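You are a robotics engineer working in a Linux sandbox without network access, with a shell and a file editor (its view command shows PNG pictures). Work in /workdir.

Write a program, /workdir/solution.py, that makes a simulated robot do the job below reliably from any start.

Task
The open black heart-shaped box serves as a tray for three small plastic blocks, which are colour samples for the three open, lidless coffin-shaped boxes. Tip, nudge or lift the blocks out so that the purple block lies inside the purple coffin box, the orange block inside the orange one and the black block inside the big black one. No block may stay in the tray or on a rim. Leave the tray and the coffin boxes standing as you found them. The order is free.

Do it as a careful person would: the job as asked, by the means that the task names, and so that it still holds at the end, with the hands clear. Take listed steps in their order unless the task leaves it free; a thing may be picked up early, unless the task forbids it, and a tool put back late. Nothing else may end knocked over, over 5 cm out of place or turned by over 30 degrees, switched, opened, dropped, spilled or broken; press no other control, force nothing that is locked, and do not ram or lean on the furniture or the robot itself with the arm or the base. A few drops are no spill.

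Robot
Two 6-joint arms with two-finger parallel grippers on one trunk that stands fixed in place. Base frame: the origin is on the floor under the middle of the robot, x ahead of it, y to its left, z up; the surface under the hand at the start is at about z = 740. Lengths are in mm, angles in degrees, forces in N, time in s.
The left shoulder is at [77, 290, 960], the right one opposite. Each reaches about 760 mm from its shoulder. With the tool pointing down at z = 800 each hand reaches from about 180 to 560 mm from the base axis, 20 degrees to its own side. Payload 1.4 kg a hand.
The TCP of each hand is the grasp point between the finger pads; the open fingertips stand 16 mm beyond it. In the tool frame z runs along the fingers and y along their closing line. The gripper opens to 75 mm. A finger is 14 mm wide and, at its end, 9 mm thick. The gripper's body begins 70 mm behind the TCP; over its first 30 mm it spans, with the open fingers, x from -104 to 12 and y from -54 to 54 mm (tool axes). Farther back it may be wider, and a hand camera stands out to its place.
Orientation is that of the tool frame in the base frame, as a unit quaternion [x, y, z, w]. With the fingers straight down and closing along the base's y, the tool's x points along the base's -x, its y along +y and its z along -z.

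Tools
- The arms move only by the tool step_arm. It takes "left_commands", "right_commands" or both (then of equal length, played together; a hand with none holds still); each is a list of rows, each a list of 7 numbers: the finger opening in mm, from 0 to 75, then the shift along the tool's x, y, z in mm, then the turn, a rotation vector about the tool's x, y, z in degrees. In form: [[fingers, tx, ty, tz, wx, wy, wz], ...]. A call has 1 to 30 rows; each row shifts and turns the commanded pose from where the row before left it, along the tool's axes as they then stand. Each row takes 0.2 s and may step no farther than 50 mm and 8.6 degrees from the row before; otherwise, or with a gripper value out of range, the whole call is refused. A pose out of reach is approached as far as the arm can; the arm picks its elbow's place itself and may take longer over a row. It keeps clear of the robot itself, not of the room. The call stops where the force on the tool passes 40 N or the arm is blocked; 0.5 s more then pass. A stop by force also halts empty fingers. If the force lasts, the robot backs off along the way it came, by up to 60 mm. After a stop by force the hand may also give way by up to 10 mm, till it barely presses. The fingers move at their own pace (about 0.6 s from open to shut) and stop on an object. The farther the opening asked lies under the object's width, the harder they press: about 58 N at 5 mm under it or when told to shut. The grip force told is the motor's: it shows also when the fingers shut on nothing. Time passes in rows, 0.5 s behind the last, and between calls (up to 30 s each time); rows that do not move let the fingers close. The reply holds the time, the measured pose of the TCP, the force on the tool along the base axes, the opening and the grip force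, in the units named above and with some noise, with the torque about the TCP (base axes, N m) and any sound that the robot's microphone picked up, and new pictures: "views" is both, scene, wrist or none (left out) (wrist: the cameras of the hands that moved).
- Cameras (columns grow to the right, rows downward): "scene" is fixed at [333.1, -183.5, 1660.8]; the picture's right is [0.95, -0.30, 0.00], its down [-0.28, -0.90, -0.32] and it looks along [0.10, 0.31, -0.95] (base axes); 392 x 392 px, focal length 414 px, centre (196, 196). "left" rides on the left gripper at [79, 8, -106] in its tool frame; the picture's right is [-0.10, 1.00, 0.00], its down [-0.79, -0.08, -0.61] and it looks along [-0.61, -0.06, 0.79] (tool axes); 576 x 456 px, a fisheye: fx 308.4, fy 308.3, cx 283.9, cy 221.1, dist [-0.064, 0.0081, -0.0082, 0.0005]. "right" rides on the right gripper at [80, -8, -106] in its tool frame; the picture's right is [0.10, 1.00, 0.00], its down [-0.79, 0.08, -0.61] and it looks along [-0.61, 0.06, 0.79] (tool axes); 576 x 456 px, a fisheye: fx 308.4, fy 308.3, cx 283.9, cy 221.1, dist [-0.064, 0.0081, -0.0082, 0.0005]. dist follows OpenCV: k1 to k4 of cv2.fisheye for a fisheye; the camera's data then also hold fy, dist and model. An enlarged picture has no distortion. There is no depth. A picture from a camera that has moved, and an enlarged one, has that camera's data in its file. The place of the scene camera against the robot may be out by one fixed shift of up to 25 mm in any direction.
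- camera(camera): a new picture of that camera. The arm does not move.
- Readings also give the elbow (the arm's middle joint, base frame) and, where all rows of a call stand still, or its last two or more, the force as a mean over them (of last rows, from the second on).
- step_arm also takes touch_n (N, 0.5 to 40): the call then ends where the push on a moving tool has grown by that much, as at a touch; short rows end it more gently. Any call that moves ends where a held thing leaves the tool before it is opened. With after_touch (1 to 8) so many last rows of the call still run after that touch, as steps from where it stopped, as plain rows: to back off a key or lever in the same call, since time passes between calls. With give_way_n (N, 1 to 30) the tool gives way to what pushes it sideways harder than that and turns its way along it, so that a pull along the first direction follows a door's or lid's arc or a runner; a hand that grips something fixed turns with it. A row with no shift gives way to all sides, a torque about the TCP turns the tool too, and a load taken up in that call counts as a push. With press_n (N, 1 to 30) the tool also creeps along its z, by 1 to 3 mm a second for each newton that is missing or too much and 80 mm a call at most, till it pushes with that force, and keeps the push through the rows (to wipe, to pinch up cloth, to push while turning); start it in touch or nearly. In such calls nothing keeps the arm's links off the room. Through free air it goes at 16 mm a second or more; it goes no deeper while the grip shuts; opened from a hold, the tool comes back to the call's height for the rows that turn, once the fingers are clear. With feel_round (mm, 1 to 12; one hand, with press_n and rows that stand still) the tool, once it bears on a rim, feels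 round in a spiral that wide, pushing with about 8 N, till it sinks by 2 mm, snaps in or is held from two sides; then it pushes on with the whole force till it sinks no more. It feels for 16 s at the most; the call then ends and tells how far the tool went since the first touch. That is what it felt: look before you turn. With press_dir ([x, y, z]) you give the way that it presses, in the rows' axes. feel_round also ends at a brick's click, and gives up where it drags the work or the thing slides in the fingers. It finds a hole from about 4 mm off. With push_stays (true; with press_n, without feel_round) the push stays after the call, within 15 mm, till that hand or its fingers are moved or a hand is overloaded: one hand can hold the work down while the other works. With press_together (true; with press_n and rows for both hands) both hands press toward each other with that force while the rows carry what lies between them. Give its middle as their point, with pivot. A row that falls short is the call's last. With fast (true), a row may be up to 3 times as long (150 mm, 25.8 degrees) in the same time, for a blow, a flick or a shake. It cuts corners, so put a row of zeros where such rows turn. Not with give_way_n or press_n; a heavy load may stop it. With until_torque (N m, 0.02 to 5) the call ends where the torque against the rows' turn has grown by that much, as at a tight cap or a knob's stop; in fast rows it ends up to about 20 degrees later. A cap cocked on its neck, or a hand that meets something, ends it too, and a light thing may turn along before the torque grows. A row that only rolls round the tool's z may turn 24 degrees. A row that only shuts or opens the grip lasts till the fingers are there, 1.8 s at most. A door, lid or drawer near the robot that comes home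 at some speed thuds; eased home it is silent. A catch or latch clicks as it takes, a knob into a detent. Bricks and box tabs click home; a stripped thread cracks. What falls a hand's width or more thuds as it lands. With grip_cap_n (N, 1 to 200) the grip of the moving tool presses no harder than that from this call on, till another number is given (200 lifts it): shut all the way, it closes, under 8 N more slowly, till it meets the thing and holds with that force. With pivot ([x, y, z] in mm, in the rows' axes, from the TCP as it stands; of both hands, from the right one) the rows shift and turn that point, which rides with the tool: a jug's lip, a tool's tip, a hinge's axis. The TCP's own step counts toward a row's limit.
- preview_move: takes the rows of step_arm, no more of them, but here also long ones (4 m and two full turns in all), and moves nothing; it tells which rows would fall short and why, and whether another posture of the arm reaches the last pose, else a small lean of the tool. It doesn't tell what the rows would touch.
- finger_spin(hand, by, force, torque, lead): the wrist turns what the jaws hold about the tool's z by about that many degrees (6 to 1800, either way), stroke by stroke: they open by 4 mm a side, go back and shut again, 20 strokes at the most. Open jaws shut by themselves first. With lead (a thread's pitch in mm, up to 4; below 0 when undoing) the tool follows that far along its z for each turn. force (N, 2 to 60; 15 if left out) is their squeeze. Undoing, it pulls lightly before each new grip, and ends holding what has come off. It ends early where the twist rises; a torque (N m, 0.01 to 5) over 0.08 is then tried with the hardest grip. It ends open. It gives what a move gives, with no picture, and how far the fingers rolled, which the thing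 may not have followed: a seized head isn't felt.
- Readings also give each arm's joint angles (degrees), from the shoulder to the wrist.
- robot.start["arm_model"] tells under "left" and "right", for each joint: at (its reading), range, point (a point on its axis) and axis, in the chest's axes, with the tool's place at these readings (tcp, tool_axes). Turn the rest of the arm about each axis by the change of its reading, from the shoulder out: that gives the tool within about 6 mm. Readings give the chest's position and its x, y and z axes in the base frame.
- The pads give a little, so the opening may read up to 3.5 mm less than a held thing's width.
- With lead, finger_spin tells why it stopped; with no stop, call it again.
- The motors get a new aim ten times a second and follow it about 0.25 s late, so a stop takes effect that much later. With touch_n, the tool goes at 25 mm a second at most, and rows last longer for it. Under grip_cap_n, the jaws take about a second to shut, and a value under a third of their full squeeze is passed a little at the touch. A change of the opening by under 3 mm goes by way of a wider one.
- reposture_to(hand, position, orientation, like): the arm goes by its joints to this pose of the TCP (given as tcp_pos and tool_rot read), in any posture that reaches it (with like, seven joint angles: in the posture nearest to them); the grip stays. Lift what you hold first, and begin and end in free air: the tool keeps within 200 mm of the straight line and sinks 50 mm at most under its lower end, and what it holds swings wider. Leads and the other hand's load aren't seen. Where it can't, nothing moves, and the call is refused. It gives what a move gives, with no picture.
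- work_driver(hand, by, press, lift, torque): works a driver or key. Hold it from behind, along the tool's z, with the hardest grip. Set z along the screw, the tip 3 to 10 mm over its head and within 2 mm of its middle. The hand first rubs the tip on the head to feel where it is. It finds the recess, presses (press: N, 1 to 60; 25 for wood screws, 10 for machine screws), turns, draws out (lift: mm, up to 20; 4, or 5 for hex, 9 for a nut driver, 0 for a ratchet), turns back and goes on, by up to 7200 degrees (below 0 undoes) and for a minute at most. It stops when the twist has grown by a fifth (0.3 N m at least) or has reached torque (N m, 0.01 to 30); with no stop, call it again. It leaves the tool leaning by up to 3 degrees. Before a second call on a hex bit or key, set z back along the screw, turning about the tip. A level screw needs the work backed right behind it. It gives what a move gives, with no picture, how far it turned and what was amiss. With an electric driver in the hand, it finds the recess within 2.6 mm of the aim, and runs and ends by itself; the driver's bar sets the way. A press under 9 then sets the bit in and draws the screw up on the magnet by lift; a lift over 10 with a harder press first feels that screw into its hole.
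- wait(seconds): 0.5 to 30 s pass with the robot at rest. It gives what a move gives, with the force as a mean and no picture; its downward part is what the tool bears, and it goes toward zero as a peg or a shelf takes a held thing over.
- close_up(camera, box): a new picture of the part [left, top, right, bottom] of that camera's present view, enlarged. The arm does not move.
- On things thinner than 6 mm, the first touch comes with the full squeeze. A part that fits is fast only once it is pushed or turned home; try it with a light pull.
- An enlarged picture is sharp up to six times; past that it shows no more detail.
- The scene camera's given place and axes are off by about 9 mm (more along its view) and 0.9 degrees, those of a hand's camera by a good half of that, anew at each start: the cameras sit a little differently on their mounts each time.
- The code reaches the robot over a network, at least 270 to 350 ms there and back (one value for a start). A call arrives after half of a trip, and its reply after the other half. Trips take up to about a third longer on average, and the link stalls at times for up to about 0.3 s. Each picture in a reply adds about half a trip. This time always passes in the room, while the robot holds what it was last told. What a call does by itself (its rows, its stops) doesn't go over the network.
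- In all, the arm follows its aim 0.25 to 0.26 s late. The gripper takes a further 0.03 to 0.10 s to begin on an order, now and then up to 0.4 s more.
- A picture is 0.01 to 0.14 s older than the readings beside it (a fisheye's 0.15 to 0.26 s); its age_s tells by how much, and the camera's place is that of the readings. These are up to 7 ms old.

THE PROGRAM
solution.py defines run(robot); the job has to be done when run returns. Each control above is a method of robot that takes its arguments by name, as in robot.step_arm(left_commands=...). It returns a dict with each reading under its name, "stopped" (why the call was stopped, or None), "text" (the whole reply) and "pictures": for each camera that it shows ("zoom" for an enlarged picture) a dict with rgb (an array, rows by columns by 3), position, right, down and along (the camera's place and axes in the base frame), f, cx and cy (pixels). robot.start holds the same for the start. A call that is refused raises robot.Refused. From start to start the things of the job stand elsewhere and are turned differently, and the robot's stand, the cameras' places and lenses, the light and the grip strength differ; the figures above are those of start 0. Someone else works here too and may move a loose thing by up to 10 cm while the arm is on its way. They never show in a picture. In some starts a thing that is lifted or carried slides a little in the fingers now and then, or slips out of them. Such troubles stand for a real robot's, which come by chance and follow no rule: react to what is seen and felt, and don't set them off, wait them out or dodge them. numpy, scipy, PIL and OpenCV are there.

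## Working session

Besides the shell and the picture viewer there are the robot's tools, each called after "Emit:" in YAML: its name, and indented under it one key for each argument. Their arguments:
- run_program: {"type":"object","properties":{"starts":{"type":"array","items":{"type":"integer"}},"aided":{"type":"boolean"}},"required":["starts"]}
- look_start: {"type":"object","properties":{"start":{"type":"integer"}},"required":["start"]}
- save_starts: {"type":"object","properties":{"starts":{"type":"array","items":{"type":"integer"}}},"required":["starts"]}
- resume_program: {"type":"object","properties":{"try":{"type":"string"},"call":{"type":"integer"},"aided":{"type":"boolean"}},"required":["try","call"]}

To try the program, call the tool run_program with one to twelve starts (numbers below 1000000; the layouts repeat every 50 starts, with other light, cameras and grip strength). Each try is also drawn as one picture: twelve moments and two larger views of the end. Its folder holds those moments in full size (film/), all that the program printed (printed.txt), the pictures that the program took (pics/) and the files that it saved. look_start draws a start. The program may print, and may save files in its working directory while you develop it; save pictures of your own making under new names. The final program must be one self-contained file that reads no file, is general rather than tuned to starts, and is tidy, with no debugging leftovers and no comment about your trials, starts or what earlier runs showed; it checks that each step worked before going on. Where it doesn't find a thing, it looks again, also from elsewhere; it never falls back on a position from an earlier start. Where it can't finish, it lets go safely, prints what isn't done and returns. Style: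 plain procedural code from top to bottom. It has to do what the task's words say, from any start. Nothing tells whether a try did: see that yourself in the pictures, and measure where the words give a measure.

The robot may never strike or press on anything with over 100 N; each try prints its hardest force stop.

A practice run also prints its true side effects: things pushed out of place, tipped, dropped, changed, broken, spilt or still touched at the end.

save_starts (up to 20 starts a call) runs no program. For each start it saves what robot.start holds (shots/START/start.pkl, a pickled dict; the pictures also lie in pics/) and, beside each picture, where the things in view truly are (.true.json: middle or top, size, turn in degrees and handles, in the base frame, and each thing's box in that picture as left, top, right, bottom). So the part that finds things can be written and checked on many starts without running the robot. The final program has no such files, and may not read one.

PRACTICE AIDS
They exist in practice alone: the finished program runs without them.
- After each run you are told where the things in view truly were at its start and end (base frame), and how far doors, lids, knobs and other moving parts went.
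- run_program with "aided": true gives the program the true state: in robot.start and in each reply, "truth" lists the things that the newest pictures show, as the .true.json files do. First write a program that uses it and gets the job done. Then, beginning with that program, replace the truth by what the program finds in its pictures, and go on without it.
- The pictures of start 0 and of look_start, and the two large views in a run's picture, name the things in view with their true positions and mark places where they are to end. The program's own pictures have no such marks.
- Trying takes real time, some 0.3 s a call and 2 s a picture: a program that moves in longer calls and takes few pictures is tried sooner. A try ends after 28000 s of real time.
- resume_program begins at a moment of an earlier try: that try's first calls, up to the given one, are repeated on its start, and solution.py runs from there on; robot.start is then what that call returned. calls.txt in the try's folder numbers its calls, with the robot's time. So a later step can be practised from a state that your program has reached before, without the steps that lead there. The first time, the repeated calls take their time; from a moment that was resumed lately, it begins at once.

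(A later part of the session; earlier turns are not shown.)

```bash
cd /workdir; sed -n 400,860p solution.py
```

```text
        misses = (offset - (guesses @ jac.T)[..., None]) / (1.3 * noise[:, None])
        worth = (merit * np.exp(-0.5 * misses ** 2)).max(2).sum(1)
        state += spread * guesses[np.argmax(worth - 0.5 * norm(guesses + state / spread) ** 2)]
        turn = rot(state[:3])
        shift = pivot - turn @ pivot + state[3:6]
        for k, thing in enumerate(things):
            thing["pose"] = poses[k] + state[6 + 3 * k:9 + 3 * k]
    return turn, shift


def match_box(view, name, spot, others, sway):
    """The best fit of the box near that spot: its support, the box and the camera's correction."""
    best = (0.0, None, None)
    for pose in silhouettes(view, name, spot, 20, np.radians(np.arange(0, 360, 10)))[:6]:
        box = make_box(name, pose)
        pivot = np.array([*pose[:2], TABLE])
        correction = fit(view, [box], [box, *others], pivot, sway, [(8, 8)], 14, 60)
        score = support(moved_view(view, *correction), box, [box, *others])
        if score > best[0]:
            best = (score, box, correction)
    return best


# ---------------------------------------------------------------- finding blocks

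def in_sight(view, points, boxes):
    """1 where the camera sees the level grid of points past the boxes' walls and the hand."""
    eye, z = view["eye"], points[0, 0, 2]
    seen = sample(view["free"], project(view, points)) > 0.9
    for box in boxes:
        rim = TABLE + box["height"]
        if z < rim and norm(box["pose"][:2] - points.mean((0, 1))[:2]) < 170:
            low = outside(box, points)
            high = outside(box, points + (eye - points) * (rim - z) / (eye[2] - z))
            seen &= (np.minimum(low, high) > 1) | (np.maximum(low, high) < -WALL - 1)
    return np.float32(seen)


def face_score(plan, seen, cells, on_dark, uneven):
    """How well an even, coloured rectangle with four sharp sides fits at each cell of a plan view.

    plan holds log red, green and blue and the colour's likeness. On dark ground the rectangle
    has to be the lighter. One that is partly shaded keeps the share "uneven" of its score.
    """
    shade, score = plan[..., :3], 1
    for axis in (0, 1):
        window = (int(cells[0] - 5) | 1, 1) if axis == 0 else (1, int(cells[1] - 5) | 1)
        both = np.roll(seen, 1, axis) * np.roll(seen, -1, axis)
        share = cv2.blur(both, window)
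        rise = (np.roll(shade, -1, axis) - np.roll(shade, 1, axis)) * both[..., None]
        rise = cv2.blur(rise, window) / (share[..., None] + 0.05)
        level = rise.mean(2) if on_dark else (rise ** 2).mean(2)
        for sign in (1, -1):
            jump = np.maximum(sign * level, 0) ** 2 if on_dark else level
            side = share * jump / (jump + 0.09 ** 2) + (1 - share) * 0.25
            score = score * np.roll(np.maximum(side, 0), sign * round(cells[1 - axis] / 2), axis)
    face, grey = (int(cells[0] - 7) | 1, int(cells[1] - 7) | 1), shade.mean(2)
    share = cv2.blur(seen, face)
    mean, square, like = (cv2.blur(a * seen, face) / np.maximum(share, 1e-3)
                          for a in (grey, grey ** 2, plan[..., 3]))
    return (score ** 0.25 * ramp(share, 0.2, 0.7) * ramp(like, 0.2, 0.6)
            * (uneven + (1 - uneven) * ramp(square - mean ** 2, 0.2 ** 2, 0.05 ** 2)))


def match_block(view, colour, boxes, centre, radius, box=None, on_rim=False):
    """The likeliest block near centre, with its "score": in the box, on its rim, or on the table."""
    holder = None if on_rim else box
    base = TABLE if box is None else TABLE + box["height"] if on_rim else FLOOR
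    on_dark = holder is not None and holder["colour"] == "black"
    stands_out = colour != "black" and (box is None or box["colour"] != colour)
    uneven = 0.85 if stands_out else 0.0 if holder is None else 0.5
    like = likeness(view, colour)
    if colour == "black":
        like = ramp(like, 0, 0.25) * (1 - likeness(view, "orange")) * (1 - likeness(view, "purple"))
    elif colour == "orange" and on_dark:
        like = np.maximum(like, likeness(view, "glinting_orange"))
    layers = np.dstack([np.log(cv2.GaussianBlur(view["rgb"], (0, 0), 0.6) + 14), like])
    step = 0.6
    n = int((radius + 16) / step)
    best = dict(score=0.0)
    for size in BLOCK_SIZES[:2] if on_rim else BLOCK_SIZES:     # none stands on its end on a rim
        top = level_grid(centre, np.arange(-n, n + 1) * step, base + size[2])
        foot = top - [0, 0, size[2] - 2]
        plan, seen = sample(layers, project(view, top)), in_sight(view, top, boxes)
        bare = in_sight(view, foot, boxes) * ramp(sample(like, project(view, foot)), 0.4, 0.1)
        room = (1 - 0.6 * bare) * (norm(top[..., :2] - centre) < radius)
        if on_rim:
            room *= np.abs(outside(box, top) + WALL / 2) < 4
        elif box is not None:
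            room *= outside(box, top) < 1.5 - WALL - size[1] / 2
        else:
            room *= np.all([outside(other, top) > 3 for other in boxes], 0)
        if (plan[..., 3] * seen * room).sum() * step ** 2 < 20:
            continue
        for yaw in np.arange(0.0, 180, 6):
            turn = cv2.getRotationMatrix2D((n, n), yaw, 1)
            maps = [cv2.warpAffine(a, turn, seen.shape) for a in (plan, seen, room)]
            score = face_score(*maps[:2], np.divide(size, step), on_dark, uneven) * maps[2]
            score *= 1 if size[2] < size[0] else 0.75
            i, j = np.unravel_index(score.argmax(), score.shape)
            if score[i, j] > best["score"]:
                xy = centre + rot2(np.radians(yaw)) @ [j - n, i - n] * step
                best = make_block(colour, size, base, [*xy, np.radians(yaw)], holder and holder["name"])
                best["score"] = float(score[i, j])
    return best


def changed_spots(view, earlier, centre, radius):
    """Places on the table where something of a block's size differs between two scene views."""
    points = level_grid(centre, np.arange(-radius, radius, 2.0), TABLE + 8)
    uv = project(view, points)
    now, then = (np.log(sample(cv2.GaussianBlur(v["rgb"], (0, 0), 1), uv) + 20) for v in (view, earlier))
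    change = norm(now - then - np.median(now - then, (0, 1)))
    labels, count = ndimage.label(change > 0.35)
    spots = [(change[labels == k].sum(), points[labels == k].mean(0)[:2]) for k in range(1, count + 1)
             if 60 < 4 * (labels == k).sum() < 1500]
    return [spot for _, spot in sorted(spots, key=lambda item: -item[0])]


# ---------------------------------------------------------------- planning

def forward(model, joints):
    """Tool positions, tool axes and Jacobians for rows of joint angles."""
    turn, shift = np.tile(model["chest_axes"], (len(joints), 1, 1)), model["chest"]
    axes, points = [], []
    for k, j in enumerate(JOINTS):
        axis, point = unit(np.array(model["axis"][j])), np.array(model["point"][j])
        axes.append(turn @ axis)
        points.append(turn @ point + shift)
        turn = turn @ rot(np.outer(joints[:, k] - np.radians(model["at"][j]), axis))
        shift = points[-1] - turn @ point
    position = turn @ model["tcp"] + shift
    axes, points = np.stack(axes, 2), np.stack(points, 2)
    jac = np.concatenate([np.cross(axes, position[..., None] - points, axis=1), axes], 1)
    return position, turn @ np.transpose(model["tool_axes"]), jac


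def inverse(model, positions, axes, seed, margins):
    """Joint angles for rows of tool poses, what is left of each pose's error, and the Jacobians."""
    low, high = np.radians(np.array(model["range"])[JOINTS].T + [margins, -margins])
    joints = np.tile(seed, (len(positions), 1))
    weights = np.array([1, 1, 1, 100, 100, 100])
    for _ in range(16):
        position, frame, jac = forward(model, joints)
        miss = np.hstack([positions - position, rotvec(axes @ frame.transpose(0, 2, 1))])
        slope = (jac * weights[:, None]).transpose(0, 2, 1)
        pull = (slope @ (miss * weights)[..., None])[..., 0]
        loose = ~((joints <= low) & (pull < 0) | (joints >= high) & (pull > 0))
        slope = slope * loose[..., None]
        normal = slope @ slope.transpose(0, 2, 1) + 50 * np.eye(6)
        step = np.linalg.solve(normal, (pull * loose)[..., None])[..., 0]
        if np.abs(step).max() < 2e-4:
            break
        step /= np.maximum(np.abs(step).max(1, keepdims=True) / 0.4, 1)
        joints = np.clip(joints + step, low, high)
    return joints, miss, jac


def shortfall(hand, positions, axes):
    """By about how many mm the arm misses each pose of the map if it keeps off its limits."""
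    seed = np.radians(hand["model"]["at"])[JOINTS]
    positions, axes = positions - hand["shift"], hand["turn"].T @ axes
    _, miss, _ = inverse(hand["model"], positions, axes, seed, PLAN_MARGINS)
    return np.maximum(norm(miss * [1, 1, 1, 100, 100, 100]) - 0.3, 0)


def bearing(hand, spot):
    """The direction from the hand's shoulder to the spot, in degrees."""
    x, y = spot[:2] - hand["model"]["point"][0][:2]
    return np.degrees(np.arctan2(y, x))


def finger_outline():
    """Points on the finger that stands on the tool's +y side, with the gripper shut."""
    points = []
    for z in (16, 11, 8, 5.5, 3, 0, -3, -6, -10, -15, -20, -27, -34, -42, -55, -70):
        back, behind, ahead = (np.interp(-z, -FINGER[:, 0], FINGER[:, k]) for k in (1, 2, 3))
        points += [*np.linspace((back, behind, z), (FINGER_FRONT, ahead, z), 3),
                   *np.linspace((back, 0, z), (FINGER_FRONT, 0, z), 4 if z > 5 else 2)]
    return np.array(points)


FINGER_POINTS = finger_outline()
PAD_POINTS = np.array([(x, 0, z) for x in range(-11, 7, 2) for z in range(15, 2, -2) if x > z - 22])
WRIST_POINTS = np.array([*product((-104, -46, 12), (-54, 0, 54), (-70, -100)),      # body
                         *product((72, 102), (-24, 24), (-98, -132))], float)       # camera
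USUAL_HOLD = np.array(list(product((-14, 12), (-6.4, 6.4), (11, 21))))              # a block's corners


def both_fingers(points, widths):
    """Points of one finger, on both fingers at each of the openings."""
    one = points + np.multiply.outer(widths, [[0, 0.5, 0]])
    return np.concatenate([one, one * [1, -1, 1]], -2)


def turned(points, axes):
    return points @ np.swapaxes(axes, -1, -2)


def way_up(axes):
    """The way into and out of a box, per mm of height: between upright and along the fingers."""
    return axes[..., 2] * [-0.45, -0.45, 0] + [0, 0, 1]


def raised(positions, axes):
    """The tool positions, drawn up till fingertips and camera are at the carrying height."""
    lowest = turned(np.vstack([both_fingers(FINGER_POINTS[:7], 20), WRIST_POINTS]), axes)[..., 2].min(-1)
    return positions + np.maximum(CARRY - lowest - positions[..., 2], 0)[..., None] * way_up(axes)


def side_room(thing, points, holder):
    """Sideways distance of points from a thing's walls; they are to stay within the holder."""
    gap = outside(thing, points)
    return -gap - WALL if thing.get("name", "") == holder else gap


def best_pose(hand, judge, low, high):
    """Searches the settings between low and high for the cheapest pose that the arm reaches.

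    judge turns rows of settings into costs, tool positions, tool axes and openings.
    """
    rng = np.random.default_rng(0)
    settings = rng.uniform(low, high, (700, len(low)))
    for stage in range(9):
        costs, positions, axes, widths = judge(settings)
        above = raised(positions, axes)
        short = shortfall(hand, positions, axes) + shortfall(hand, above, axes)
        order = np.argsort(costs + short + 3 * (short > 0))[:25]
        if stage == 2 and short[order].min() > 10:
            return None
        jitter = rng.normal(size=(200, len(low))) * (0.7 * settings[order].std(0) + 0.01 * (high - low))
        variants = np.clip(settings[rng.choice(order, 200)] + jitter, low, high)
        settings = np.vstack([settings[order], variants])
    k = order[short[order] == 0][:1]
    if not len(k):
        return None
    return dict(cost=costs[k[0]], position=positions[k[0]], axes=axes[k[0]], width=float(widths[k[0]]),
                above=above[k[0]])


def free_room(positions, axes, widths, things, holder):
    """How near the hand comes to the things in each of the poses."""
    points = positions[:, None] + turned(both_fingers(FINGER_POINTS, widths), axes)
    room = positions[:, 2] + turned(WRIST_POINTS, axes)[..., 2].min(1) - CLUTTER + 5
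    for thing in things:
        beside = side_room(thing, points, holder)
        over = points[..., 2] - thing["base"] - thing["height"]
        gap = np.where(np.minimum(beside, over) > 0, np.hypot(beside, over), np.maximum(beside, over))
        room = np.minimum(room, gap.min(1))
    return room


def judge_grasps(block, things, now, quarter, settings):
    """Rates grasps by the room round the fingers and by the pads' hold on the block.

    A row of settings holds heading, lean and sideways lean (degrees), the shifts along and across
    the block, the fingertips' height and how much wider than the block the fingers stand.
    """
    span, length = block["size"][1 - quarter % 2], block["size"][quarter % 2]
    heading = block["pose"][2] + quarter * np.pi / 2
    axes = tool_axes(settings[:, :3] + [np.degrees(heading), 0, 0])
    widths = span + settings[:, 6]
    fingers = turned(both_fingers(FINGER_POINTS, widths), axes)
    top = block["base"] + block["height"]
    positions = np.column_stack([
        block["pose"][:2] + settings[:, 3:5] @ rot2(heading).T - (axes @ [1, 0, 11])[:, :2],
        max(block["base"], top - 13) + settings[:, 5] - fingers[..., 2].min(1)])
    room = free_room(positions, axes, widths, [block, *things], block["holder"])
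    pads = positions[:, None] + turned(both_fingers(PAD_POINTS, span), axes)
    along = (pads[..., :2] - block["pose"][:2]) @ rot2(heading)[:, 0]
    touching = ramp(np.abs(along), length / 2 + 1, length / 2 - 1) * ramp(pads[..., 2], top + 1, top - 1)
    area = 4 * touching.reshape(len(pads), 2, -1).sum(2).min(1)
    costs = (-np.minimum(room, 7) + np.maximum(-room, 0) + 150 / (area + 5) + 30 * ramp(area, 20, 0)
             + norm((settings[:, :4] - [0, 15, 0, 0]) / [20, 30, 12, 12]) ** 2
             + 0.04 * span + 0.02 * settings[:, 6] + 0.5 * norm(rotvec(axes @ now.T)))
    return costs, positions, axes, widths


def plan_grasp(hand, block, things, now):
    """The best grasp of the block, with the block's corners in the tool frame as "held"; or None."""
    low, high = np.array([(-22, -15, -14, -14, -3.5, 1, 7), (22, 50, 14, 14, 3.5, 3.5, 20)])
    plans = [(best_pose(hand, partial(judge_grasps, block, things, now, quarter), low, high), quarter)
             for quarter in range(4)]
    plans = [(plan, quarter) for plan, quarter in plans if plan and plan["cost"] < 10]
    if not plans:
        return None
    plan, quarter = min(plans, key=lambda item: item[0]["cost"])
    middle = np.array([*block["pose"][:2], block["base"] + block["height"] / 2])
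    middle = (middle - plan["position"]) @ plan["axes"] * [1, 0, 1]
    up = unit(plan["axes"][2] * [1, 0, 1])
    sides = (np.cross(up, [0, 1, 0]) * block["size"][quarter % 2],
             (0, block["size"][1 - quarter % 2], 0), up * block["height"])
    return dict(plan, held=middle + np.array(list(product((-0.5, 0.5), repeat=3))) @ sides)


def judge_nudges(block, boxes, now, heading, settings):
    """Rates poses in which the shut fingertips rest on the block by the room round the hand.

    A row of settings holds heading, lean and sideways lean (degrees) and the place along the block.
    """
    axes = tool_axes(settings[:, :3] + [heading, 0, 0])
    widths = np.zeros(len(axes))
    tips = turned(both_fingers(FINGER_POINTS[:14], 0), axes)
    lowest = tips[..., 2].min(1, keepdims=True)
    weights = np.exp(lowest - tips[..., 2])[..., None]
    spot = to_world(block, settings[:, 3:] * [block["size"][0], 0, 0] + [0, 0, block["height"]])
    positions = spot - np.column_stack([((tips * weights).sum(1) / weights.sum(1))[:, :2], lowest])
    room = free_room(positions, axes, widths, boxes, block["holder"])
    costs = (-np.minimum(room, 6) + 0.5 * norm(rotvec(axes @ now.T))
             + norm((settings - [0, 15, 0, 0]) / [80, 35, 20, 0.25]) ** 2)
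    return costs, positions, axes, widths


def plan_nudge(hand, block, things, now):
    """Where to rest the shut fingertips on the block, and the "draw" into the open; or None."""
    boxes = [thing for thing in things if thing["hollow"]]
    judge = partial(judge_nudges, block, boxes, now, bearing(hand, block["pose"]))
    plan = best_pose(hand, judge, np.array([-70, -15, -30, -0.25]), np.array([70, 60, 30, 0.25]))
    if plan is None or plan["cost"] > 4:
        return None
    # Drawn crosswise, the block would roll over.
    draws = np.array([(*rot2(block["pose"][2] + np.radians(angle))[:, 0] * length, 0)
                      for length in (-30, -18, 18, 30) for angle in range(-40, 41, 10)])
    ends, frames = plan["position"] + draws, np.tile(plan["axes"], (len(draws), 1, 1))
    clear = np.min([side_room(thing, block["pose"] + draws, block["holder"]) + 15 * (not thing["hollow"])
                    for thing in things], 0)
    room = free_room(ends, frames, np.zeros(len(draws)), boxes, block["holder"])
    return dict(plan, draw=draws[np.argmax(clear + 1.5 * room - 3 * shortfall(hand, ends, frames))])


def judge_releases(held, box, things, now, heading, settings):
    """Rates releases by how far the block falls and how well it lies within the box's walls.

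    A row of settings holds heading, lean and sideways lean (degrees) and the place in the box.
    """
    axes = tool_axes(settings[:, :3] + [heading, 0, 0])
    width = np.ptp(held[:, 1]) + 8
    shape = turned(np.vstack([held, both_fingers(FINGER_POINTS, width), WRIST_POINTS]), axes)
    xy = box["pose"][:2] + settings[:, 3:] @ rot2(box["pose"][2]).T - shape[:, :8, :2].mean(1)
    points = xy[:, None] + shape[..., :2]
    level = np.full(points.shape[:2], FLOOR + 5)
    level[:, -len(WRIST_POINTS):] = CLUTTER
    for thing in things:
        beside = np.maximum(side_room(thing, points, box["name"]), 0)
        over = thing["base"] + thing["height"] + np.sqrt(np.maximum(6 ** 2 - beside ** 2, 0))
        level = np.where(beside < 6, np.maximum(level, over), level)
    positions = np.column_stack([xy, (level - shape[..., 2]).max(1)])
    fall = positions[:, 2] + shape[:, :8, 2].min(1) - FLOOR
    sunk = np.maximum(TABLE + box["height"] - FLOOR - fall, 0)
    at_rim = points[:, :8] + (sunk[:, None] * way_up(axes))[:, None, :2]
    room = side_room(box, np.hstack([points[:, :8], at_rim]), box["name"]).min(1)
    costs = (0.12 * fall - 0.5 * np.minimum(room, 14) + 4 * np.maximum(5 - room, 0)
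             + norm((settings[:, 1:3] - [20, 0]) / [35, 14]) ** 2 + 1.5 * norm(rotvec(axes @ now.T)))
    return costs, positions, axes, np.full(len(costs), width)


def plan_release(hand, held, box, things, now):
    """The best pose in which to let go of the held block over or in the box, or None."""
    judge = partial(judge_releases, held, box, things, now, bearing(hand, box["pose"]))
    plan = best_pose(hand, judge, np.array([-70, 0, -25, -25, -45]), np.array([70, 70, 25, 25, 45]))
    return plan if plan and plan["cost"] < 16 else None


# ---------------------------------------------------------------- moving

def call(world, control, **arguments):
    """Calls the robot and keeps its newest readings."""
    reply = getattr(world["robot"], control)(**arguments)
    world["readings"].update(reply)
    return reply


def read_pose(world, hand):
    readings, side = world["readings"], hand["side"]
    return (np.array(readings[side + "_tcp_pos"]),
            Rotation.from_quat(readings[side + "_tool_rot"]).as_matrix())


def true_pose(world, hand):
    """Where the tool is in the map, by the readings and the last look."""
    position, axes = read_pose(world, hand)
    return position + hand["shift"], hand["turn"] @ axes


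def opening(world, hand):
    return world["readings"][hand["side"] + "_gripper_width"]


def holds_block(world, hand):
    return hand["fingers"] == 0 and 4 < opening(world, hand) < 31


def set_fingers(world, hand, width):
    hand["fingers"] = float(width)
    rows = [[hand["fingers"], 0, 0, 0, 0, 0, 0]] * 6
    call(world, "step_arm", grip_cap_n=GRIP_FORCE, **{hand["side"] + "_commands": rows})


def steer(world, hand, position, axes, pace):
    """Moves straight toward a pose of the readings, leading each joint by its friction lag.

    Returns whether the move ran to its end.
    """
    start, frame = read_pose(world, hand)
    turn = rotvec(axes @ frame.T)
    seed = np.radians(world["readings"][hand["side"] + "_joint angles"])[JOINTS]
    swing = np.abs(inverse(hand["model"], position[None], axes[None], seed, MOVE_MARGINS)[0] - seed)
    count = int(max(norm(position - start), 6 * np.degrees(swing.max())) / pace) + 3
    shares = (1 - np.cos(np.linspace(0, np.pi, count + 1)))[:, None] / 2
    positions, frames = start + shares * (position - start), rot(shares * turn) @ frame
    joints, miss, jac = inverse(hand["model"], positions, frames, seed, MOVE_MARGINS)
    aim, aim_axes = hand["aim"]
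    at_rest = np.linalg.lstsq(jac[0], np.r_[aim - start, rotvec(aim_axes @ frame.T)], rcond=None)[0]
    play = 1.0 if norm(position - start) > 12 else 0.5      # a short move takes up less of the play
    lag, rows = at_rest, []
    for k in range(1, count + 1):
        step = joints[k] - joints[k - 1]
        lead = np.sign(step) * np.clip(np.sign(step) * lag, 0.8 * JOINT_LAG, 3 * JOINT_LAG)
        lag = np.where(np.abs(step) * count > np.radians(0.1), lead, lag)
        ahead = jac[k] @ (at_rest + play * (lag - at_rest)) - miss[k]
        shift = positions[k] + ahead[:3] - aim
        twist = rotvec(aim_axes.T @ rot(ahead[3:]) @ frames[k])
        parts = int(max(norm(shift) / 40, np.degrees(norm(twist)) / 8)) + 1
        for _ in range(parts):
            rows.append([hand["fingers"], *(shift @ aim_axes / parts).tolist(),
                         *np.degrees(twist / parts).tolist()])
            aim, aim_axes = aim + shift / parts, aim_axes @ rot(twist / parts)
    rows += [[hand["fingers"], 0, 0, 0, 0, 0, 0]] * 3
    hand["aim"], hand["parked"] = (aim, aim_axes), False
    for first in range(0, len(rows), 30):
        reply = call(world, "step_arm", **{hand["side"] + "_commands": rows[first:first + 30]})
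        if reply["stopped"]:
            hand["aim"] = read_pose(world, hand)
            return False
    return True


def move(world, hand, position, axes, within=4.0, pace=20.0):
    """Brings the tool to a pose in the map; returns whether it got there.

    It does not push on where something holds the tool up.
    """
    position, axes = position - hand["shift"], hand["turn"].T @ axes
    held_up = 0
    for _ in range(5):
        if not steer(world, hand, position, axes, pace):
            return False
        error = read_pose(world, hand)[0] - position
        held_up = held_up + 1 if error[2] > 4 and position[2] + hand["shift"][2] < CARRY else 0
        if norm(error) < within or held_up == 2:
            break
        pace = min(pace, 8)
    return norm(error) < within + 3


def rise(world, hand):
    """Lifts the hand straight up to the carrying height."""
    position, axes = true_pose(world, hand)
    above = raised(position, axes)
    return above[2] - position[2] < 8 or move(world, hand, above, axes, pace=12)
```

```bash
cd /workdir; sed -n 860,1305p solution.py
```

```text
def travel(world, hand, position, axes):
    pace = 13 if holds_block(world, hand) else 20
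    return rise(world, hand) and move(world, hand, position, axes, pace=pace)


def park(world, hand):
    """Takes the hand up and aside, out of the scene camera's and the other hand's way."""
    if hand["parked"]:
        return
    sign = SIDES[hand["side"]]
    position, axes = np.array([320.0, sign * 330, 1010]), tool_axes([sign * 5, 15, 0])
    rise(world, hand)
    here, frame = read_pose(world, hand)
    if here[2] < TABLE + 180:
        steer(world, hand, np.array([*(0.7 * here[:2] + 0.3 * position[:2]), TABLE + 200]), frame, 25)
    try:
        call(world, "reposture_to", hand=hand["side"], position=position.tolist(),
             orientation=Rotation.from_matrix(axes).as_quat().tolist())
        hand["aim"] = (position, axes)
    except world["robot"].Refused:
        steer(world, hand, position, axes, 25)
    hand["parked"] = True


# ---------------------------------------------------------------- looking

def raw_view(world, camera, part=None):
    """A new picture, or that part of it enlarged; a hand's camera is given in the tool frame."""
    if part is None:
        view = make_view(call(world, "camera", camera=camera)["pictures"][camera])
    else:
        view = make_view(call(world, "close_up", camera=camera, box=part)["pictures"]["zoom"])
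    if camera == "scene":
        return view
    position, axes = read_pose(world, world["hands"][camera])
    return moved_view(view, axes.T, -axes.T @ position)


def take_view(world, camera, part=None):
    """A new picture with its camera placed in the map."""
    view = raw_view(world, camera, part)
    if camera == "scene":
        return moved_view(view, np.eye(3), [0, 0, world["scene_lift"]])
    hand = world["hands"][camera]
    position, axes = true_pose(world, hand)
    view = moved_view(moved_view(view, *hand["mount"]), axes, position)
    mask_hand(view, position, axes, opening(world, hand))
    return view


def part_around(view, points):
    """The square part of the picture that shows those points."""
    uv, size = project(view, points), np.array(view["free"].shape[::-1])
    half = int(np.clip(np.ptp(uv, axis=0).max() / 2, 28, size.min() / 2))
    middle = np.clip((uv.min(0) + uv.max(0)) / 2, half, size - half).astype(int)
    return [*(middle - half).tolist(), *(middle + half).tolist()]


def close_up(world, camera, view, spot, radius):
    points = [(*(spot + rot2(a)[:, 0] * radius), z) for a, z in product(range(7), (TABLE, TABLE + 40))]
    return take_view(world, camera, part_around(view, np.array(points)))


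def place_of(world, name):
    return world["boxes"][name]["pose"][:2]


def map_box(world, box):
    """Enters the box in the map; the blocks in it move along."""
    old = world["boxes"].get(box["name"], box)
    for block in world["blocks"].values():
        if block["holder"] == box["name"]:
            xy = carried_along(old, box, block["pose"])
            block["pose"] = np.array([*xy, block["pose"][2] + box["pose"][2] - old["pose"][2]])
    world["boxes"][box["name"]] = box


def seek_box(world, camera, view, name):
    """Searches the view for the box and maps it; returns a close-up fitted to it, or None."""
    boxes = world["boxes"]
    others = [box for box in boxes.values() if box["name"] != name]
    if name in boxes:
        centre, radius = place_of(world, name), 140
    else:
        centre, radius = place_of(world, "tray") if "tray" in boxes else WORKPLACE, 330
    sway = (0.01, 0.01, 15) if camera == "scene" else (1, 1, 4)
    tried = []
    for pose in silhouettes(view, name, centre, radius, np.radians(np.arange(0, 360, 15))):
        if len(tried) == 5 or any(norm(pose[:2] - spot) < 25 for spot in tried):
            continue
        tried.append(pose[:2])
        zoom = close_up(world, camera, view, pose[:2], 85)
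        score, box, correction = match_box(zoom, name, pose[:2], others, sway)
        if score > BOX_SEEN:
            map_box(world, box)
            if camera == "scene":
                world["scene_lift"] += correction[1][2]
            return moved_view(zoom, *correction)
    return None


def find_block(world, view, colour, spot, radius, on_table):
    """The likeliest block near the spot: in a box, on a rim or, if asked for, on the table."""
    boxes = list(world["boxes"].values())
    found = [dict(score=0.0)]
    for box in sorted(boxes, key=lambda box: outside(box, spot)):
        if outside(box, spot) < min(radius, 20):
            found.append(match_block(view, colour, boxes, spot, radius, box))
            if found[-1]["score"] > BLOCK_SURE:
                return found[-1]
            if found[-1]["score"] < BLOCK_SEEN:
                perched = match_block(view, colour, boxes, spot, radius, box, on_rim=True)
                # A rim of the block's own colour looks much like a block lying on it.
                if box["colour"] != colour or perched["score"] > BLOCK_SURE:
                    found.append(perched)
    if on_table:
        found.append(match_block(view, colour, boxes, spot, radius))
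    return max(found, key=lambda block: block["score"])


def survey(world):
    """Parks both hands and maps the boxes and blocks that the scene camera shows."""
    for hand in world["hands"].values():
        park(world, hand)
    view = take_view(world, "scene")
    earlier = world.setdefault("first_view", view)
    zooms = {name: seek_box(world, "scene", view, name) for name in BOXES}
    view = dict(view, eye=next((zoom["eye"] for zoom in zooms.values() if zoom), view["eye"]))
    world["blocks"], strays = {}, None
    for colour in COLOURS:
        best = dict(score=BLOCK_SEEN)
        expected = colour if colour in world["placed"] else "tray"
        for name in dict.fromkeys((expected, *BOXES)):
            if zooms[name] and best["score"] < BLOCK_SURE:
                block = find_block(world, zooms[name], colour, place_of(world, name), 66, False)
                best = max(best, block, key=lambda block: block["score"])
        if best["score"] < BLOCK_SURE and "tray" in world["boxes"]:
            if strays is None:
                spots = changed_spots(view, earlier, place_of(world, "tray"), 330)
                spots = [spot for spot in spots
                         if all(outside(box, spot) > 0 for box in world["boxes"].values())]
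                strays = [(spot, close_up(world, "scene", view, spot, 40)) for spot in spots[:6]]
            for spot, zoom in strays:
                block = find_block(world, zoom, colour, spot, 20, True)
                best = max(best, block, key=lambda block: block["score"])
        if "pose" in best:
            world["blocks"][colour] = best
            (world["placed"].add if best["holder"] == colour else world["placed"].discard)(colour)


def calibrate(world, hand):
    """Finds how the camera sits on the hand from a close-up of the open fingertips."""
    set_fingers(world, hand, 75)
    tips = fingertips(opening(world, hand))
    part = part_around(raw_view(world, hand["side"]), tips["edges"][:, :3] * [1, 1.35, 1])
    view = raw_view(world, hand["side"], part)
    mount = fit(view, [tips], [], np.zeros(3), (0.4, 5, 5), [(0.001, 0.001)], 14, 200)
    if support(moved_view(view, *mount), tips, []) > 0.7:
        hand["mount"], hand["calibrated"] = mount, True


def align(world, hand):
    """Corrects the hand's pose and the map by a picture; returns it and the boxes it confirms."""
    view = take_view(world, hand["side"])
    position = true_pose(world, hand)[0]
    boxes = sorted(world["boxes"].values(), key=lambda box: outside(box, position))
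    if not boxes:
        return view, []
    sway, play, radius = ((1.5, 5, 5), (1.5, 1), 30) if hand["aligned"] else ((3, 12, 12), (4, 2), 70)
    plays = [(6, 3)] + [play] * (len(boxes) - 1)
    best = (0.0, [], None)
    for anchor in [None, *boxes]:
        slide = np.zeros(3)
        if anchor is not None:
            poses = silhouettes(view, anchor["name"], anchor["pose"][:2], radius, anchor["pose"][2:])
            if not poses:
                continue
            slide[:2] = anchor["pose"][:2] - poses[0][:2]
        copies = [dict(box) for box in boxes]
        turn, shift = fit(moved_view(view, np.eye(3), slide), copies, copies, position + slide,
                          sway, plays, 16, 150)
        correction = (turn, turn @ slide + shift)
        scores = [support(moved_view(view, *correction), box, copies) for box in copies]
        seen = [box for box, score in zip(copies, scores) if score > BOX_SEEN]
        if seen and sum(scores) > best[0]:
            best = (sum(scores), seen, correction)
        if len(seen) >= 2 and scores[0] > 0.75:
            break
    _, seen, correction = best
    if seen:
        hand["shift"] = hand["shift"] + correction[0] @ position + correction[1] - position
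        hand["turn"], hand["aligned"] = correction[0] @ hand["turn"], True
        view = moved_view(view, *correction)
    for box in seen:
        map_box(world, box)
    return view, [box["name"] for box in seen]


def look(world, hand, name):
    """Aligns the hand and finds the named box (None: any) again; returns the view, or None."""
    view, seen = align(world, hand)
    if name is not None and name not in seen and seek_box(world, hand["side"], view, name):
        view, seen = align(world, hand)
    return view if name in seen or (seen and name is None) else None


def look_down_on(world, hand, spot, swing, height):
    """Takes the hand over the spot, as upright as it can, turned by swing degrees."""
    heading = bearing(hand, spot)
    way = rot2(np.radians(heading))[:, 0]
    options = list(product((0, 40, 80, 120, 160), range(10, 45, 5)))
    positions = np.array([[*(spot - back * way), TABLE + height] for back, _ in options])
    frames = tool_axes([(heading + swing, pitch, 0) for _, pitch in options])
    fits = np.flatnonzero(shortfall(hand, positions, frames) == 0)
    return len(fits) > 0 and travel(world, hand, positions[fits[0]], frames[fits[0]])


def take_up(world, hand):
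    """Makes this the working hand: parks the other, calibrates its camera and aligns it."""
    for other in world["hands"].values():
        if other is not hand:
            park(world, other)
    for swing in (0, -30, 30):
        if hand["calibrated"] and hand["aligned"]:
            break
        spot = place_of(world, "tray") if "tray" in world["boxes"] else WORKPLACE
        if look_down_on(world, hand, spot, swing, 160):
            if not hand["calibrated"]:
                calibrate(world, hand)
            view, _ = align(world, hand)
            for name in BOXES:
                if name not in world["boxes"]:
                    seek_box(world, hand["side"], view, name)
    return hand["aligned"]


def in_full_view(world, view, block):
    return in_sight(view, corners(block, block["height"])[None], world["boxes"].values()).all()


def confirm_block(world, hand, colour):
    """Checks the mapped block with the hand's camera; returns False if it has to be sought anew.

    The scene camera's word stands where a wall hides the block, and once it has looked again.
    """
    view = look(world, hand, world["blocks"][colour]["holder"])
    if view is None:
        return False
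    block = world["blocks"][colour]
    zoom = close_up(world, hand["side"], view, block["pose"][:2], 45)
    found = find_block(world, zoom, colour, block["pose"][:2], 25, block["holder"] is None)
    if found["score"] > BLOCK_SURE and in_full_view(world, zoom, found):
        world["blocks"][colour] = found
        return True
    if found["score"] > BLOCK_SEEN and norm(found["pose"][:2] - block["pose"][:2]) < 6:
        return True
    return not in_full_view(world, zoom, block) or world["tries"][colour] > 1


def search_by_hand(world, hand, colour):
    """Looks into each box from several sides for a block that the scene camera does not show."""
    for swing, name in product((0, -60, 60), dict.fromkeys(("tray", colour, *BOXES))):
        if name in world["boxes"] and look_down_on(world, hand, place_of(world, name), swing, 120):
            view = look(world, hand, name)
            if view is not None:
                zoom = close_up(world, hand["side"], view, place_of(world, name), 66)
                block = find_block(world, zoom, colour, place_of(world, name), 66, False)
                if block["score"] > BLOCK_SEEN:
                    world["blocks"][colour] = block
                    return True
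    return False


# ---------------------------------------------------------------- the job

def obstacles(world, colour):
    return [*world["boxes"].values(), *(b for c, b in world["blocks"].items() if c != colour)]


def stands_over(world, hand, plan):
    position, axes = true_pose(world, hand)
    return norm(position - plan["above"]) < 20 and norm(rotvec(axes @ plan["axes"].T)) < 0.3


def lower(world, hand, plan, name, stops, within):
    """Comes straight down to the planned pose in the named box (None: outside the boxes).

    At each of the stops (mm over the pose) a picture tells where the tool and the box truly are.
    Returns whether the tool has got there.
    """
    anchor, position, up = world["boxes"].get(name), plan["position"], way_up(plan["axes"])
    move(world, hand, plan["above"], plan["axes"], within=2.5, pace=8)
    for height in (*stops, 0, 0):
        move(world, hand, position + height * up, plan["axes"], within=0.7 * within, pace=6)
        _, seen = align(world, hand)
        if anchor is not None:
            if name not in seen:
                return False
            position = np.r_[carried_along(anchor, world["boxes"][name], plan["position"]), position[2]]
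        error = true_pose(world, hand)[0] - position - height * up
        if norm(error[:2]) > 9 or error[2] > 6:
            return False
        if height == 0 and np.abs(error).max() < within:
            return True
        if height > 0 and norm(error[:2]) > 0.7 * within:
            move(world, hand, position + height * up, plan["axes"], within=0.7 * within, pace=6)
    return np.abs(error).max() < within + 2


def plan_pick(world, hand, colour):
    """A grasp of the block, or a nudge where it lies too near to something for that; or None.

    On every third try a tight grasp goes before a nudge.
    """
    block, things, axes = world["blocks"][colour], obstacles(world, colour), true_pose(world, hand)[1]
    grasp = plan_grasp(hand, block, things, axes)
    if grasp and (grasp["cost"] < EASY_GRASP or world["tries"][colour] % 3 == 0):
        return grasp
    return plan_nudge(hand, block, things, axes) or grasp


def approach(world, hand, colour, plan):
    """Takes the hand over the block and plans anew from what it sees there; returns that plan."""
    for _ in range(3):
        hand["fingers"] = max(plan["width"], 25.0)
        if not (travel(world, hand, plan["above"], plan["axes"]) and confirm_block(world, hand, colour)):
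            return None
        plan = plan_pick(world, hand, colour)
        if plan is None or world["blocks"][colour]["holder"] == colour:
            return None
        if stands_over(world, hand, plan):
            break
    return plan


def nudge(world, hand, colour, plan):
    """Rests the shut fingertips lightly on the block and draws it into the open."""
    set_fingers(world, hand, 0)
    hover = dict(plan, position=plan["position"] + 4 * way_up(plan["axes"]))
    if lower(world, hand, hover, world["blocks"][colour]["holder"], [], 2.5):
        position, axes = plan["position"] - hand["shift"], hand["turn"].T @ plan["axes"]
        if steer(world, hand, position - [0, 0, 3], axes, 4):
            steer(world, hand, position - [0, 0, 2.5] + plan["draw"], axes, 4)
    rise(world, hand)


def pick(world, hand, colour, grasp):
    """Grasps and lifts the block; returns whether the hand holds it."""
    set_fingers(world, hand, grasp["width"])
    if not lower(world, hand, grasp, world["blocks"][colour]["holder"], [15], 2.5):
        return False
    set_fingers(world, hand, 0)
    if not holds_block(world, hand):
        set_fingers(world, hand, grasp["width"])
        return False
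    del world["blocks"][colour]
    rise(world, hand)
    return holds_block(world, hand)


def put(world, hand, held, name):
    """Carries the held block into the named box and lets go; returns whether it did."""
    looked = False
    for _ in range(8):
        if not holds_block(world, hand):
            return False
        release = plan_release(hand, held, world["boxes"][name], obstacles(world, None),
                               true_pose(world, hand)[1])
        if release is None:
            return False
        if looked and stands_over(world, hand, release):
            if lower(world, hand, release, name, [], 4) and holds_block(world, hand):
                set_fingers(world, hand, release["width"])
                rise(world, hand)
                return True
            looked = False
        elif travel(world, hand, release["above"], release["axes"]):
            looked = look(world, hand, name) is not None
            if not looked and look_down_on(world, hand, place_of(world, "tray"), 0, 110):
                if look(world, hand, name) is None:
                    return False
    return False


def transfer(world, colour):
    """Moves one block into its box, with the first hand that can; returns whether it did."""
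    for hand in world["hands"].values():
        if not take_up(world, hand) or "tray" not in world["boxes"] or colour not in world["boxes"]:
            continue
        if colour not in world["blocks"] and not search_by_hand(world, hand, colour):
            continue
        if world["blocks"][colour]["holder"] == colour:
            return True
        plan = plan_pick(world, hand, colour)
        if plan is None or not plan_release(hand, plan.get("held", USUAL_HOLD), world["boxes"][colour],
                                            obstacles(world, colour), plan["axes"]):
            continue
        plan = approach(world, hand, colour, plan)
        if plan and "draw" in plan:
            nudge(world, hand, colour, plan)
        elif plan and pick(world, hand, colour, plan):
            if put(world, hand, plan["held"], colour):
                return True
            if holds_block(world, hand) and not put(world, hand, plan["held"], "tray"):
                set_down(world, hand)
        return False
    return False


def set_down(world, hand):
    """Lets go of a held block just over the rims, above where the tray was last seen."""
    if holds_block(world, hand):
        look_down_on(world, hand, place_of(world, "tray"), 0, CARRY - TABLE + 16)
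        set_fingers(world, hand, 40)


def make_hand(start, side):
    model = dict(start["arm_model"][side], chest=np.array(start["chest position"]),
                 chest_axes=np.transpose(start["chest axes"]))
    aim = (np.array(start[side + "_tcp_pos"]), Rotation.from_quat(start[side + "_tool_rot"]).as_matrix())
    return dict(side=side, model=model, aim=aim, fingers=75.0, parked=False, shift=np.zeros(3),
                turn=np.eye(3), aligned=False, mount=(np.eye(3), np.zeros(3)), calibrated=False)


def run(robot):
    world = dict(robot=robot, readings=dict(robot.start), boxes={}, blocks={}, placed=set(),
                 scene_lift=0.0, tries=dict.fromkeys(COLOURS, 0),
                 hands={side: make_hand(robot.start, side) for side in SIDES})
    while True:
        survey(world)
        todo = [c for c in COLOURS if c not in world["placed"] and world["tries"][c] < TRIES]
        if not todo:
            break
        colour = min(todo, key=world["tries"].get)
        world["tries"][colour] += 1
        if transfer(world, colour):
            world["placed"].add(colour)
    for colour in COLOURS:
        if colour not in world["placed"]:
            print(f"Not done: the {colour} block is not in its coffin box.")
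        elif colour in world["blocks"]:
            print(f"The {colour} block is seen in its coffin box.")
        else:
            print(f"The {colour} block was let go inside its coffin box and is seen nowhere else.")
```

View /workdir/dev/ends023.png

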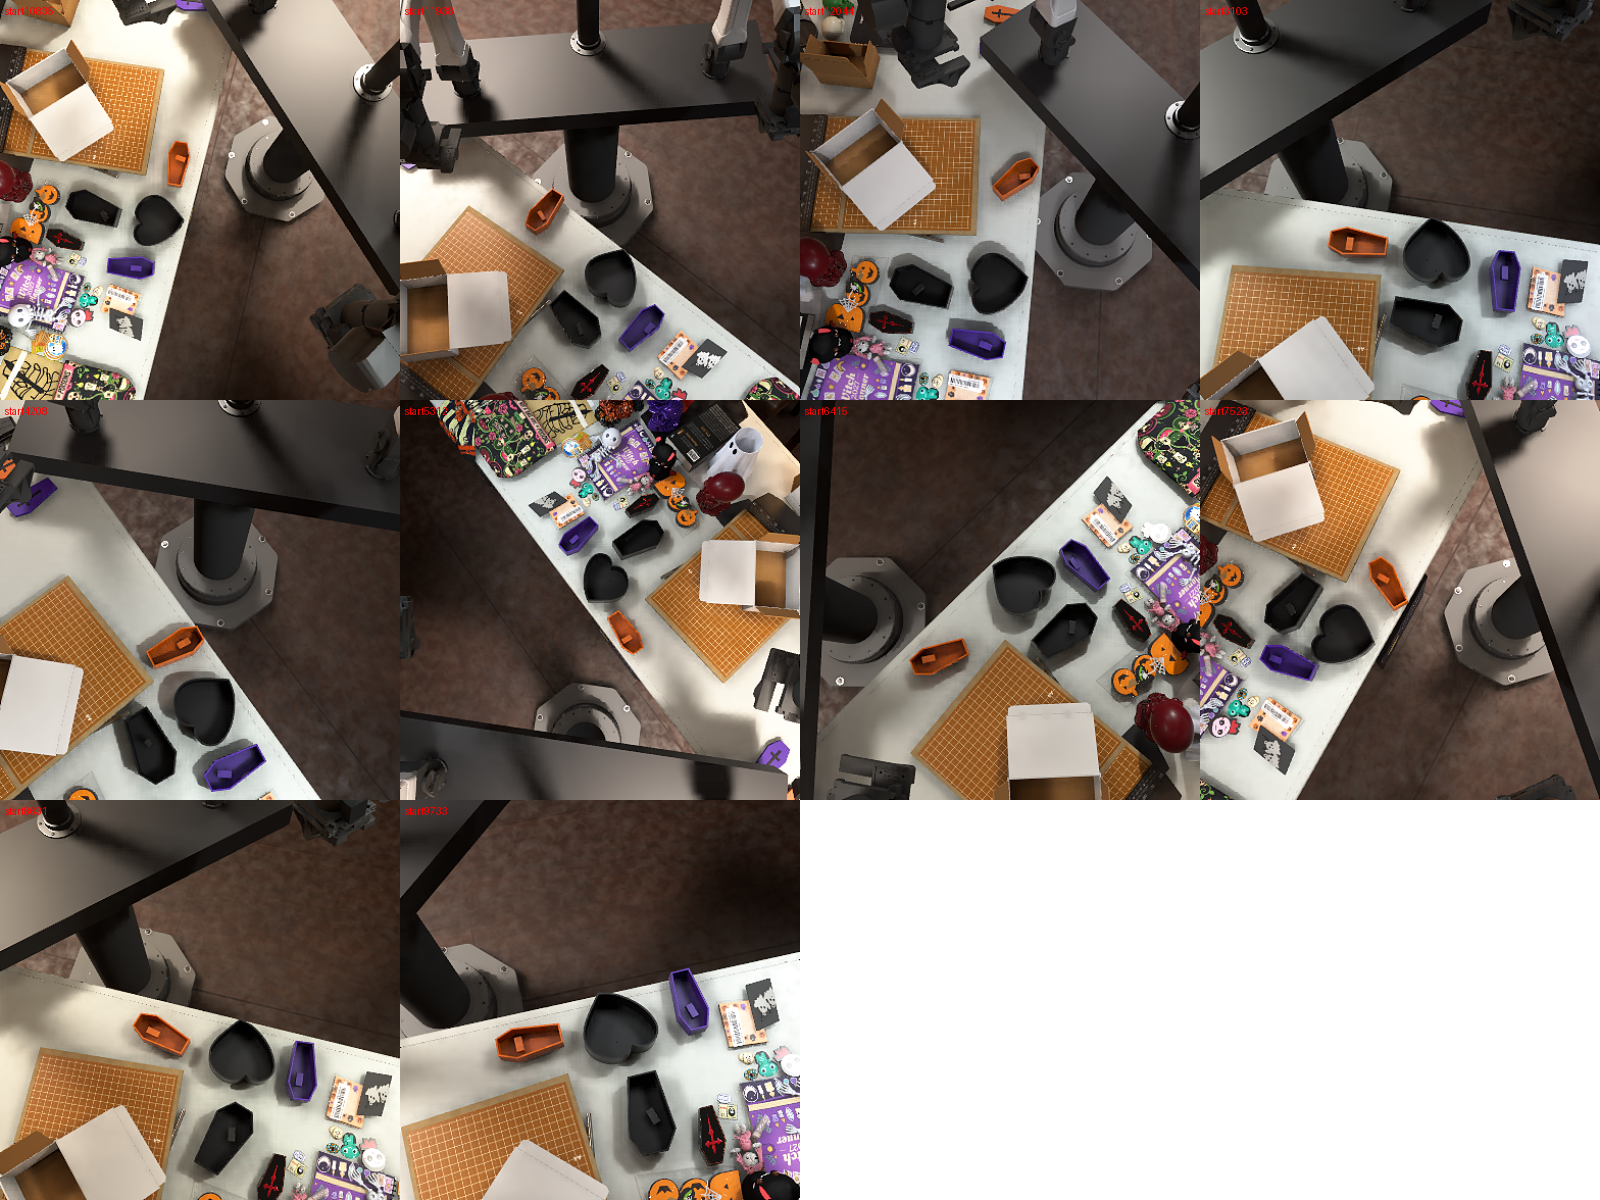

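```bash
cd /workdir; cat > /tmp/s.py <<'E'
from PIL import Image, ImageDraw
d='runs/023_start4208/pics/'
names=['004_zoom','053_zoom','092_zoom','117_zoom','149_zoom','061_zoom','099_zoom','105_left','109_left','124_zoom','139_left','152_zoom']
W=400
sheet=Image.new('RGB',(W*4,W*3),'white')
for i,n in enumerate(names):
    im=Image.open(d+n+'.png').convert('RGB'); im.thumbnail((W,W)); 
    if im.size[0]<W: im=im.resize((W,int(W*im.size[1]/im.size[0])))
    ImageDraw.Draw(im).text((5,5),n,fill='red')
    sheet.paste(im,((i%4)*W,(i//4)*W))
sheet.save('dev/s4208.png')
E
python3 /tmp/s.py; for d in runs/023_start* runs/022_start*; do cmp $d/solution.py solution.py && echo same; done
```

```text
same
same
same
same
same
same
same
same
same
same
same
same
```

View /workdir/dev/s4208.png

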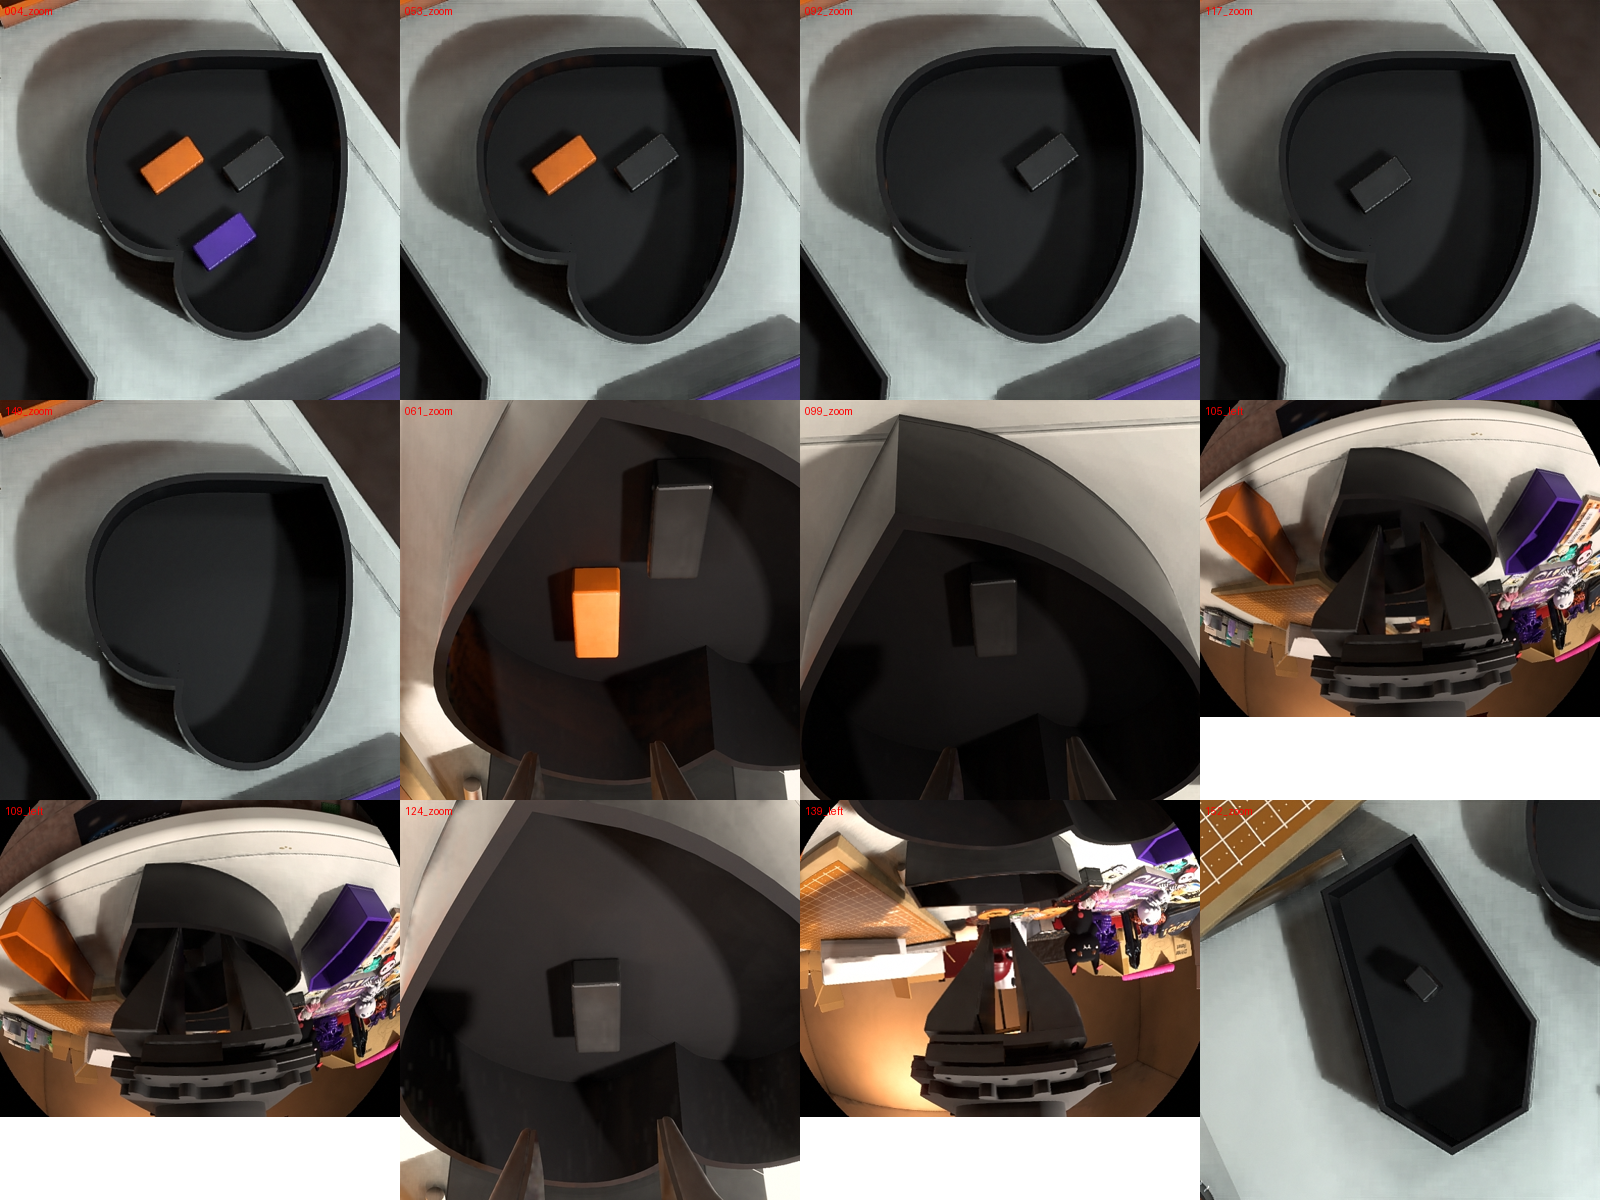

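```bash
cd /workdir; cat > /tmp/s.py <<'E'
from PIL import Image, ImageDraw
import numpy as np
d='runs/023_start4208/pics/'
W=400
sheet=Image.new('RGB',(W*5,W*3),'white')
def g(im): return Image.fromarray(np.uint8(255*(np.asarray(im)/255.)**0.5))
items=[('098_left',(170,40,410,280),1),('105_left',(170,40,410,280),1),('109_left',(170,40,410,280),1),('130_left',(170,40,410,280),1),('133_left',(170,40,410,280),1),
('005_zoom',None,0),('054_zoom',None,0),('093_zoom',None,0),('118_zoom',None,0),('150_zoom',None,0),
('034_left',None,0),('039_left',None,0),('044_left',None,0),('139_left',None,1),('142_left',None,1)]
for i,(n,c,gm) in enumerate(items):
    im=Image.open(d+n+'.png').convert('RGB')
    if c: im=im.crop(c)
    if gm: im=g(im)
    im=im.resize((W,int(W*im.size[1]/im.size[0])),Image.LANCZOS)
    ImageDraw.Draw(im).text((5,5),n,fill='red')
    sheet.paste(im,((i%5)*W,(i//5)*W))
sheet.save('dev/s4208b.png')
E
python3 /tmp/s.py
```

```text
(no output)
```

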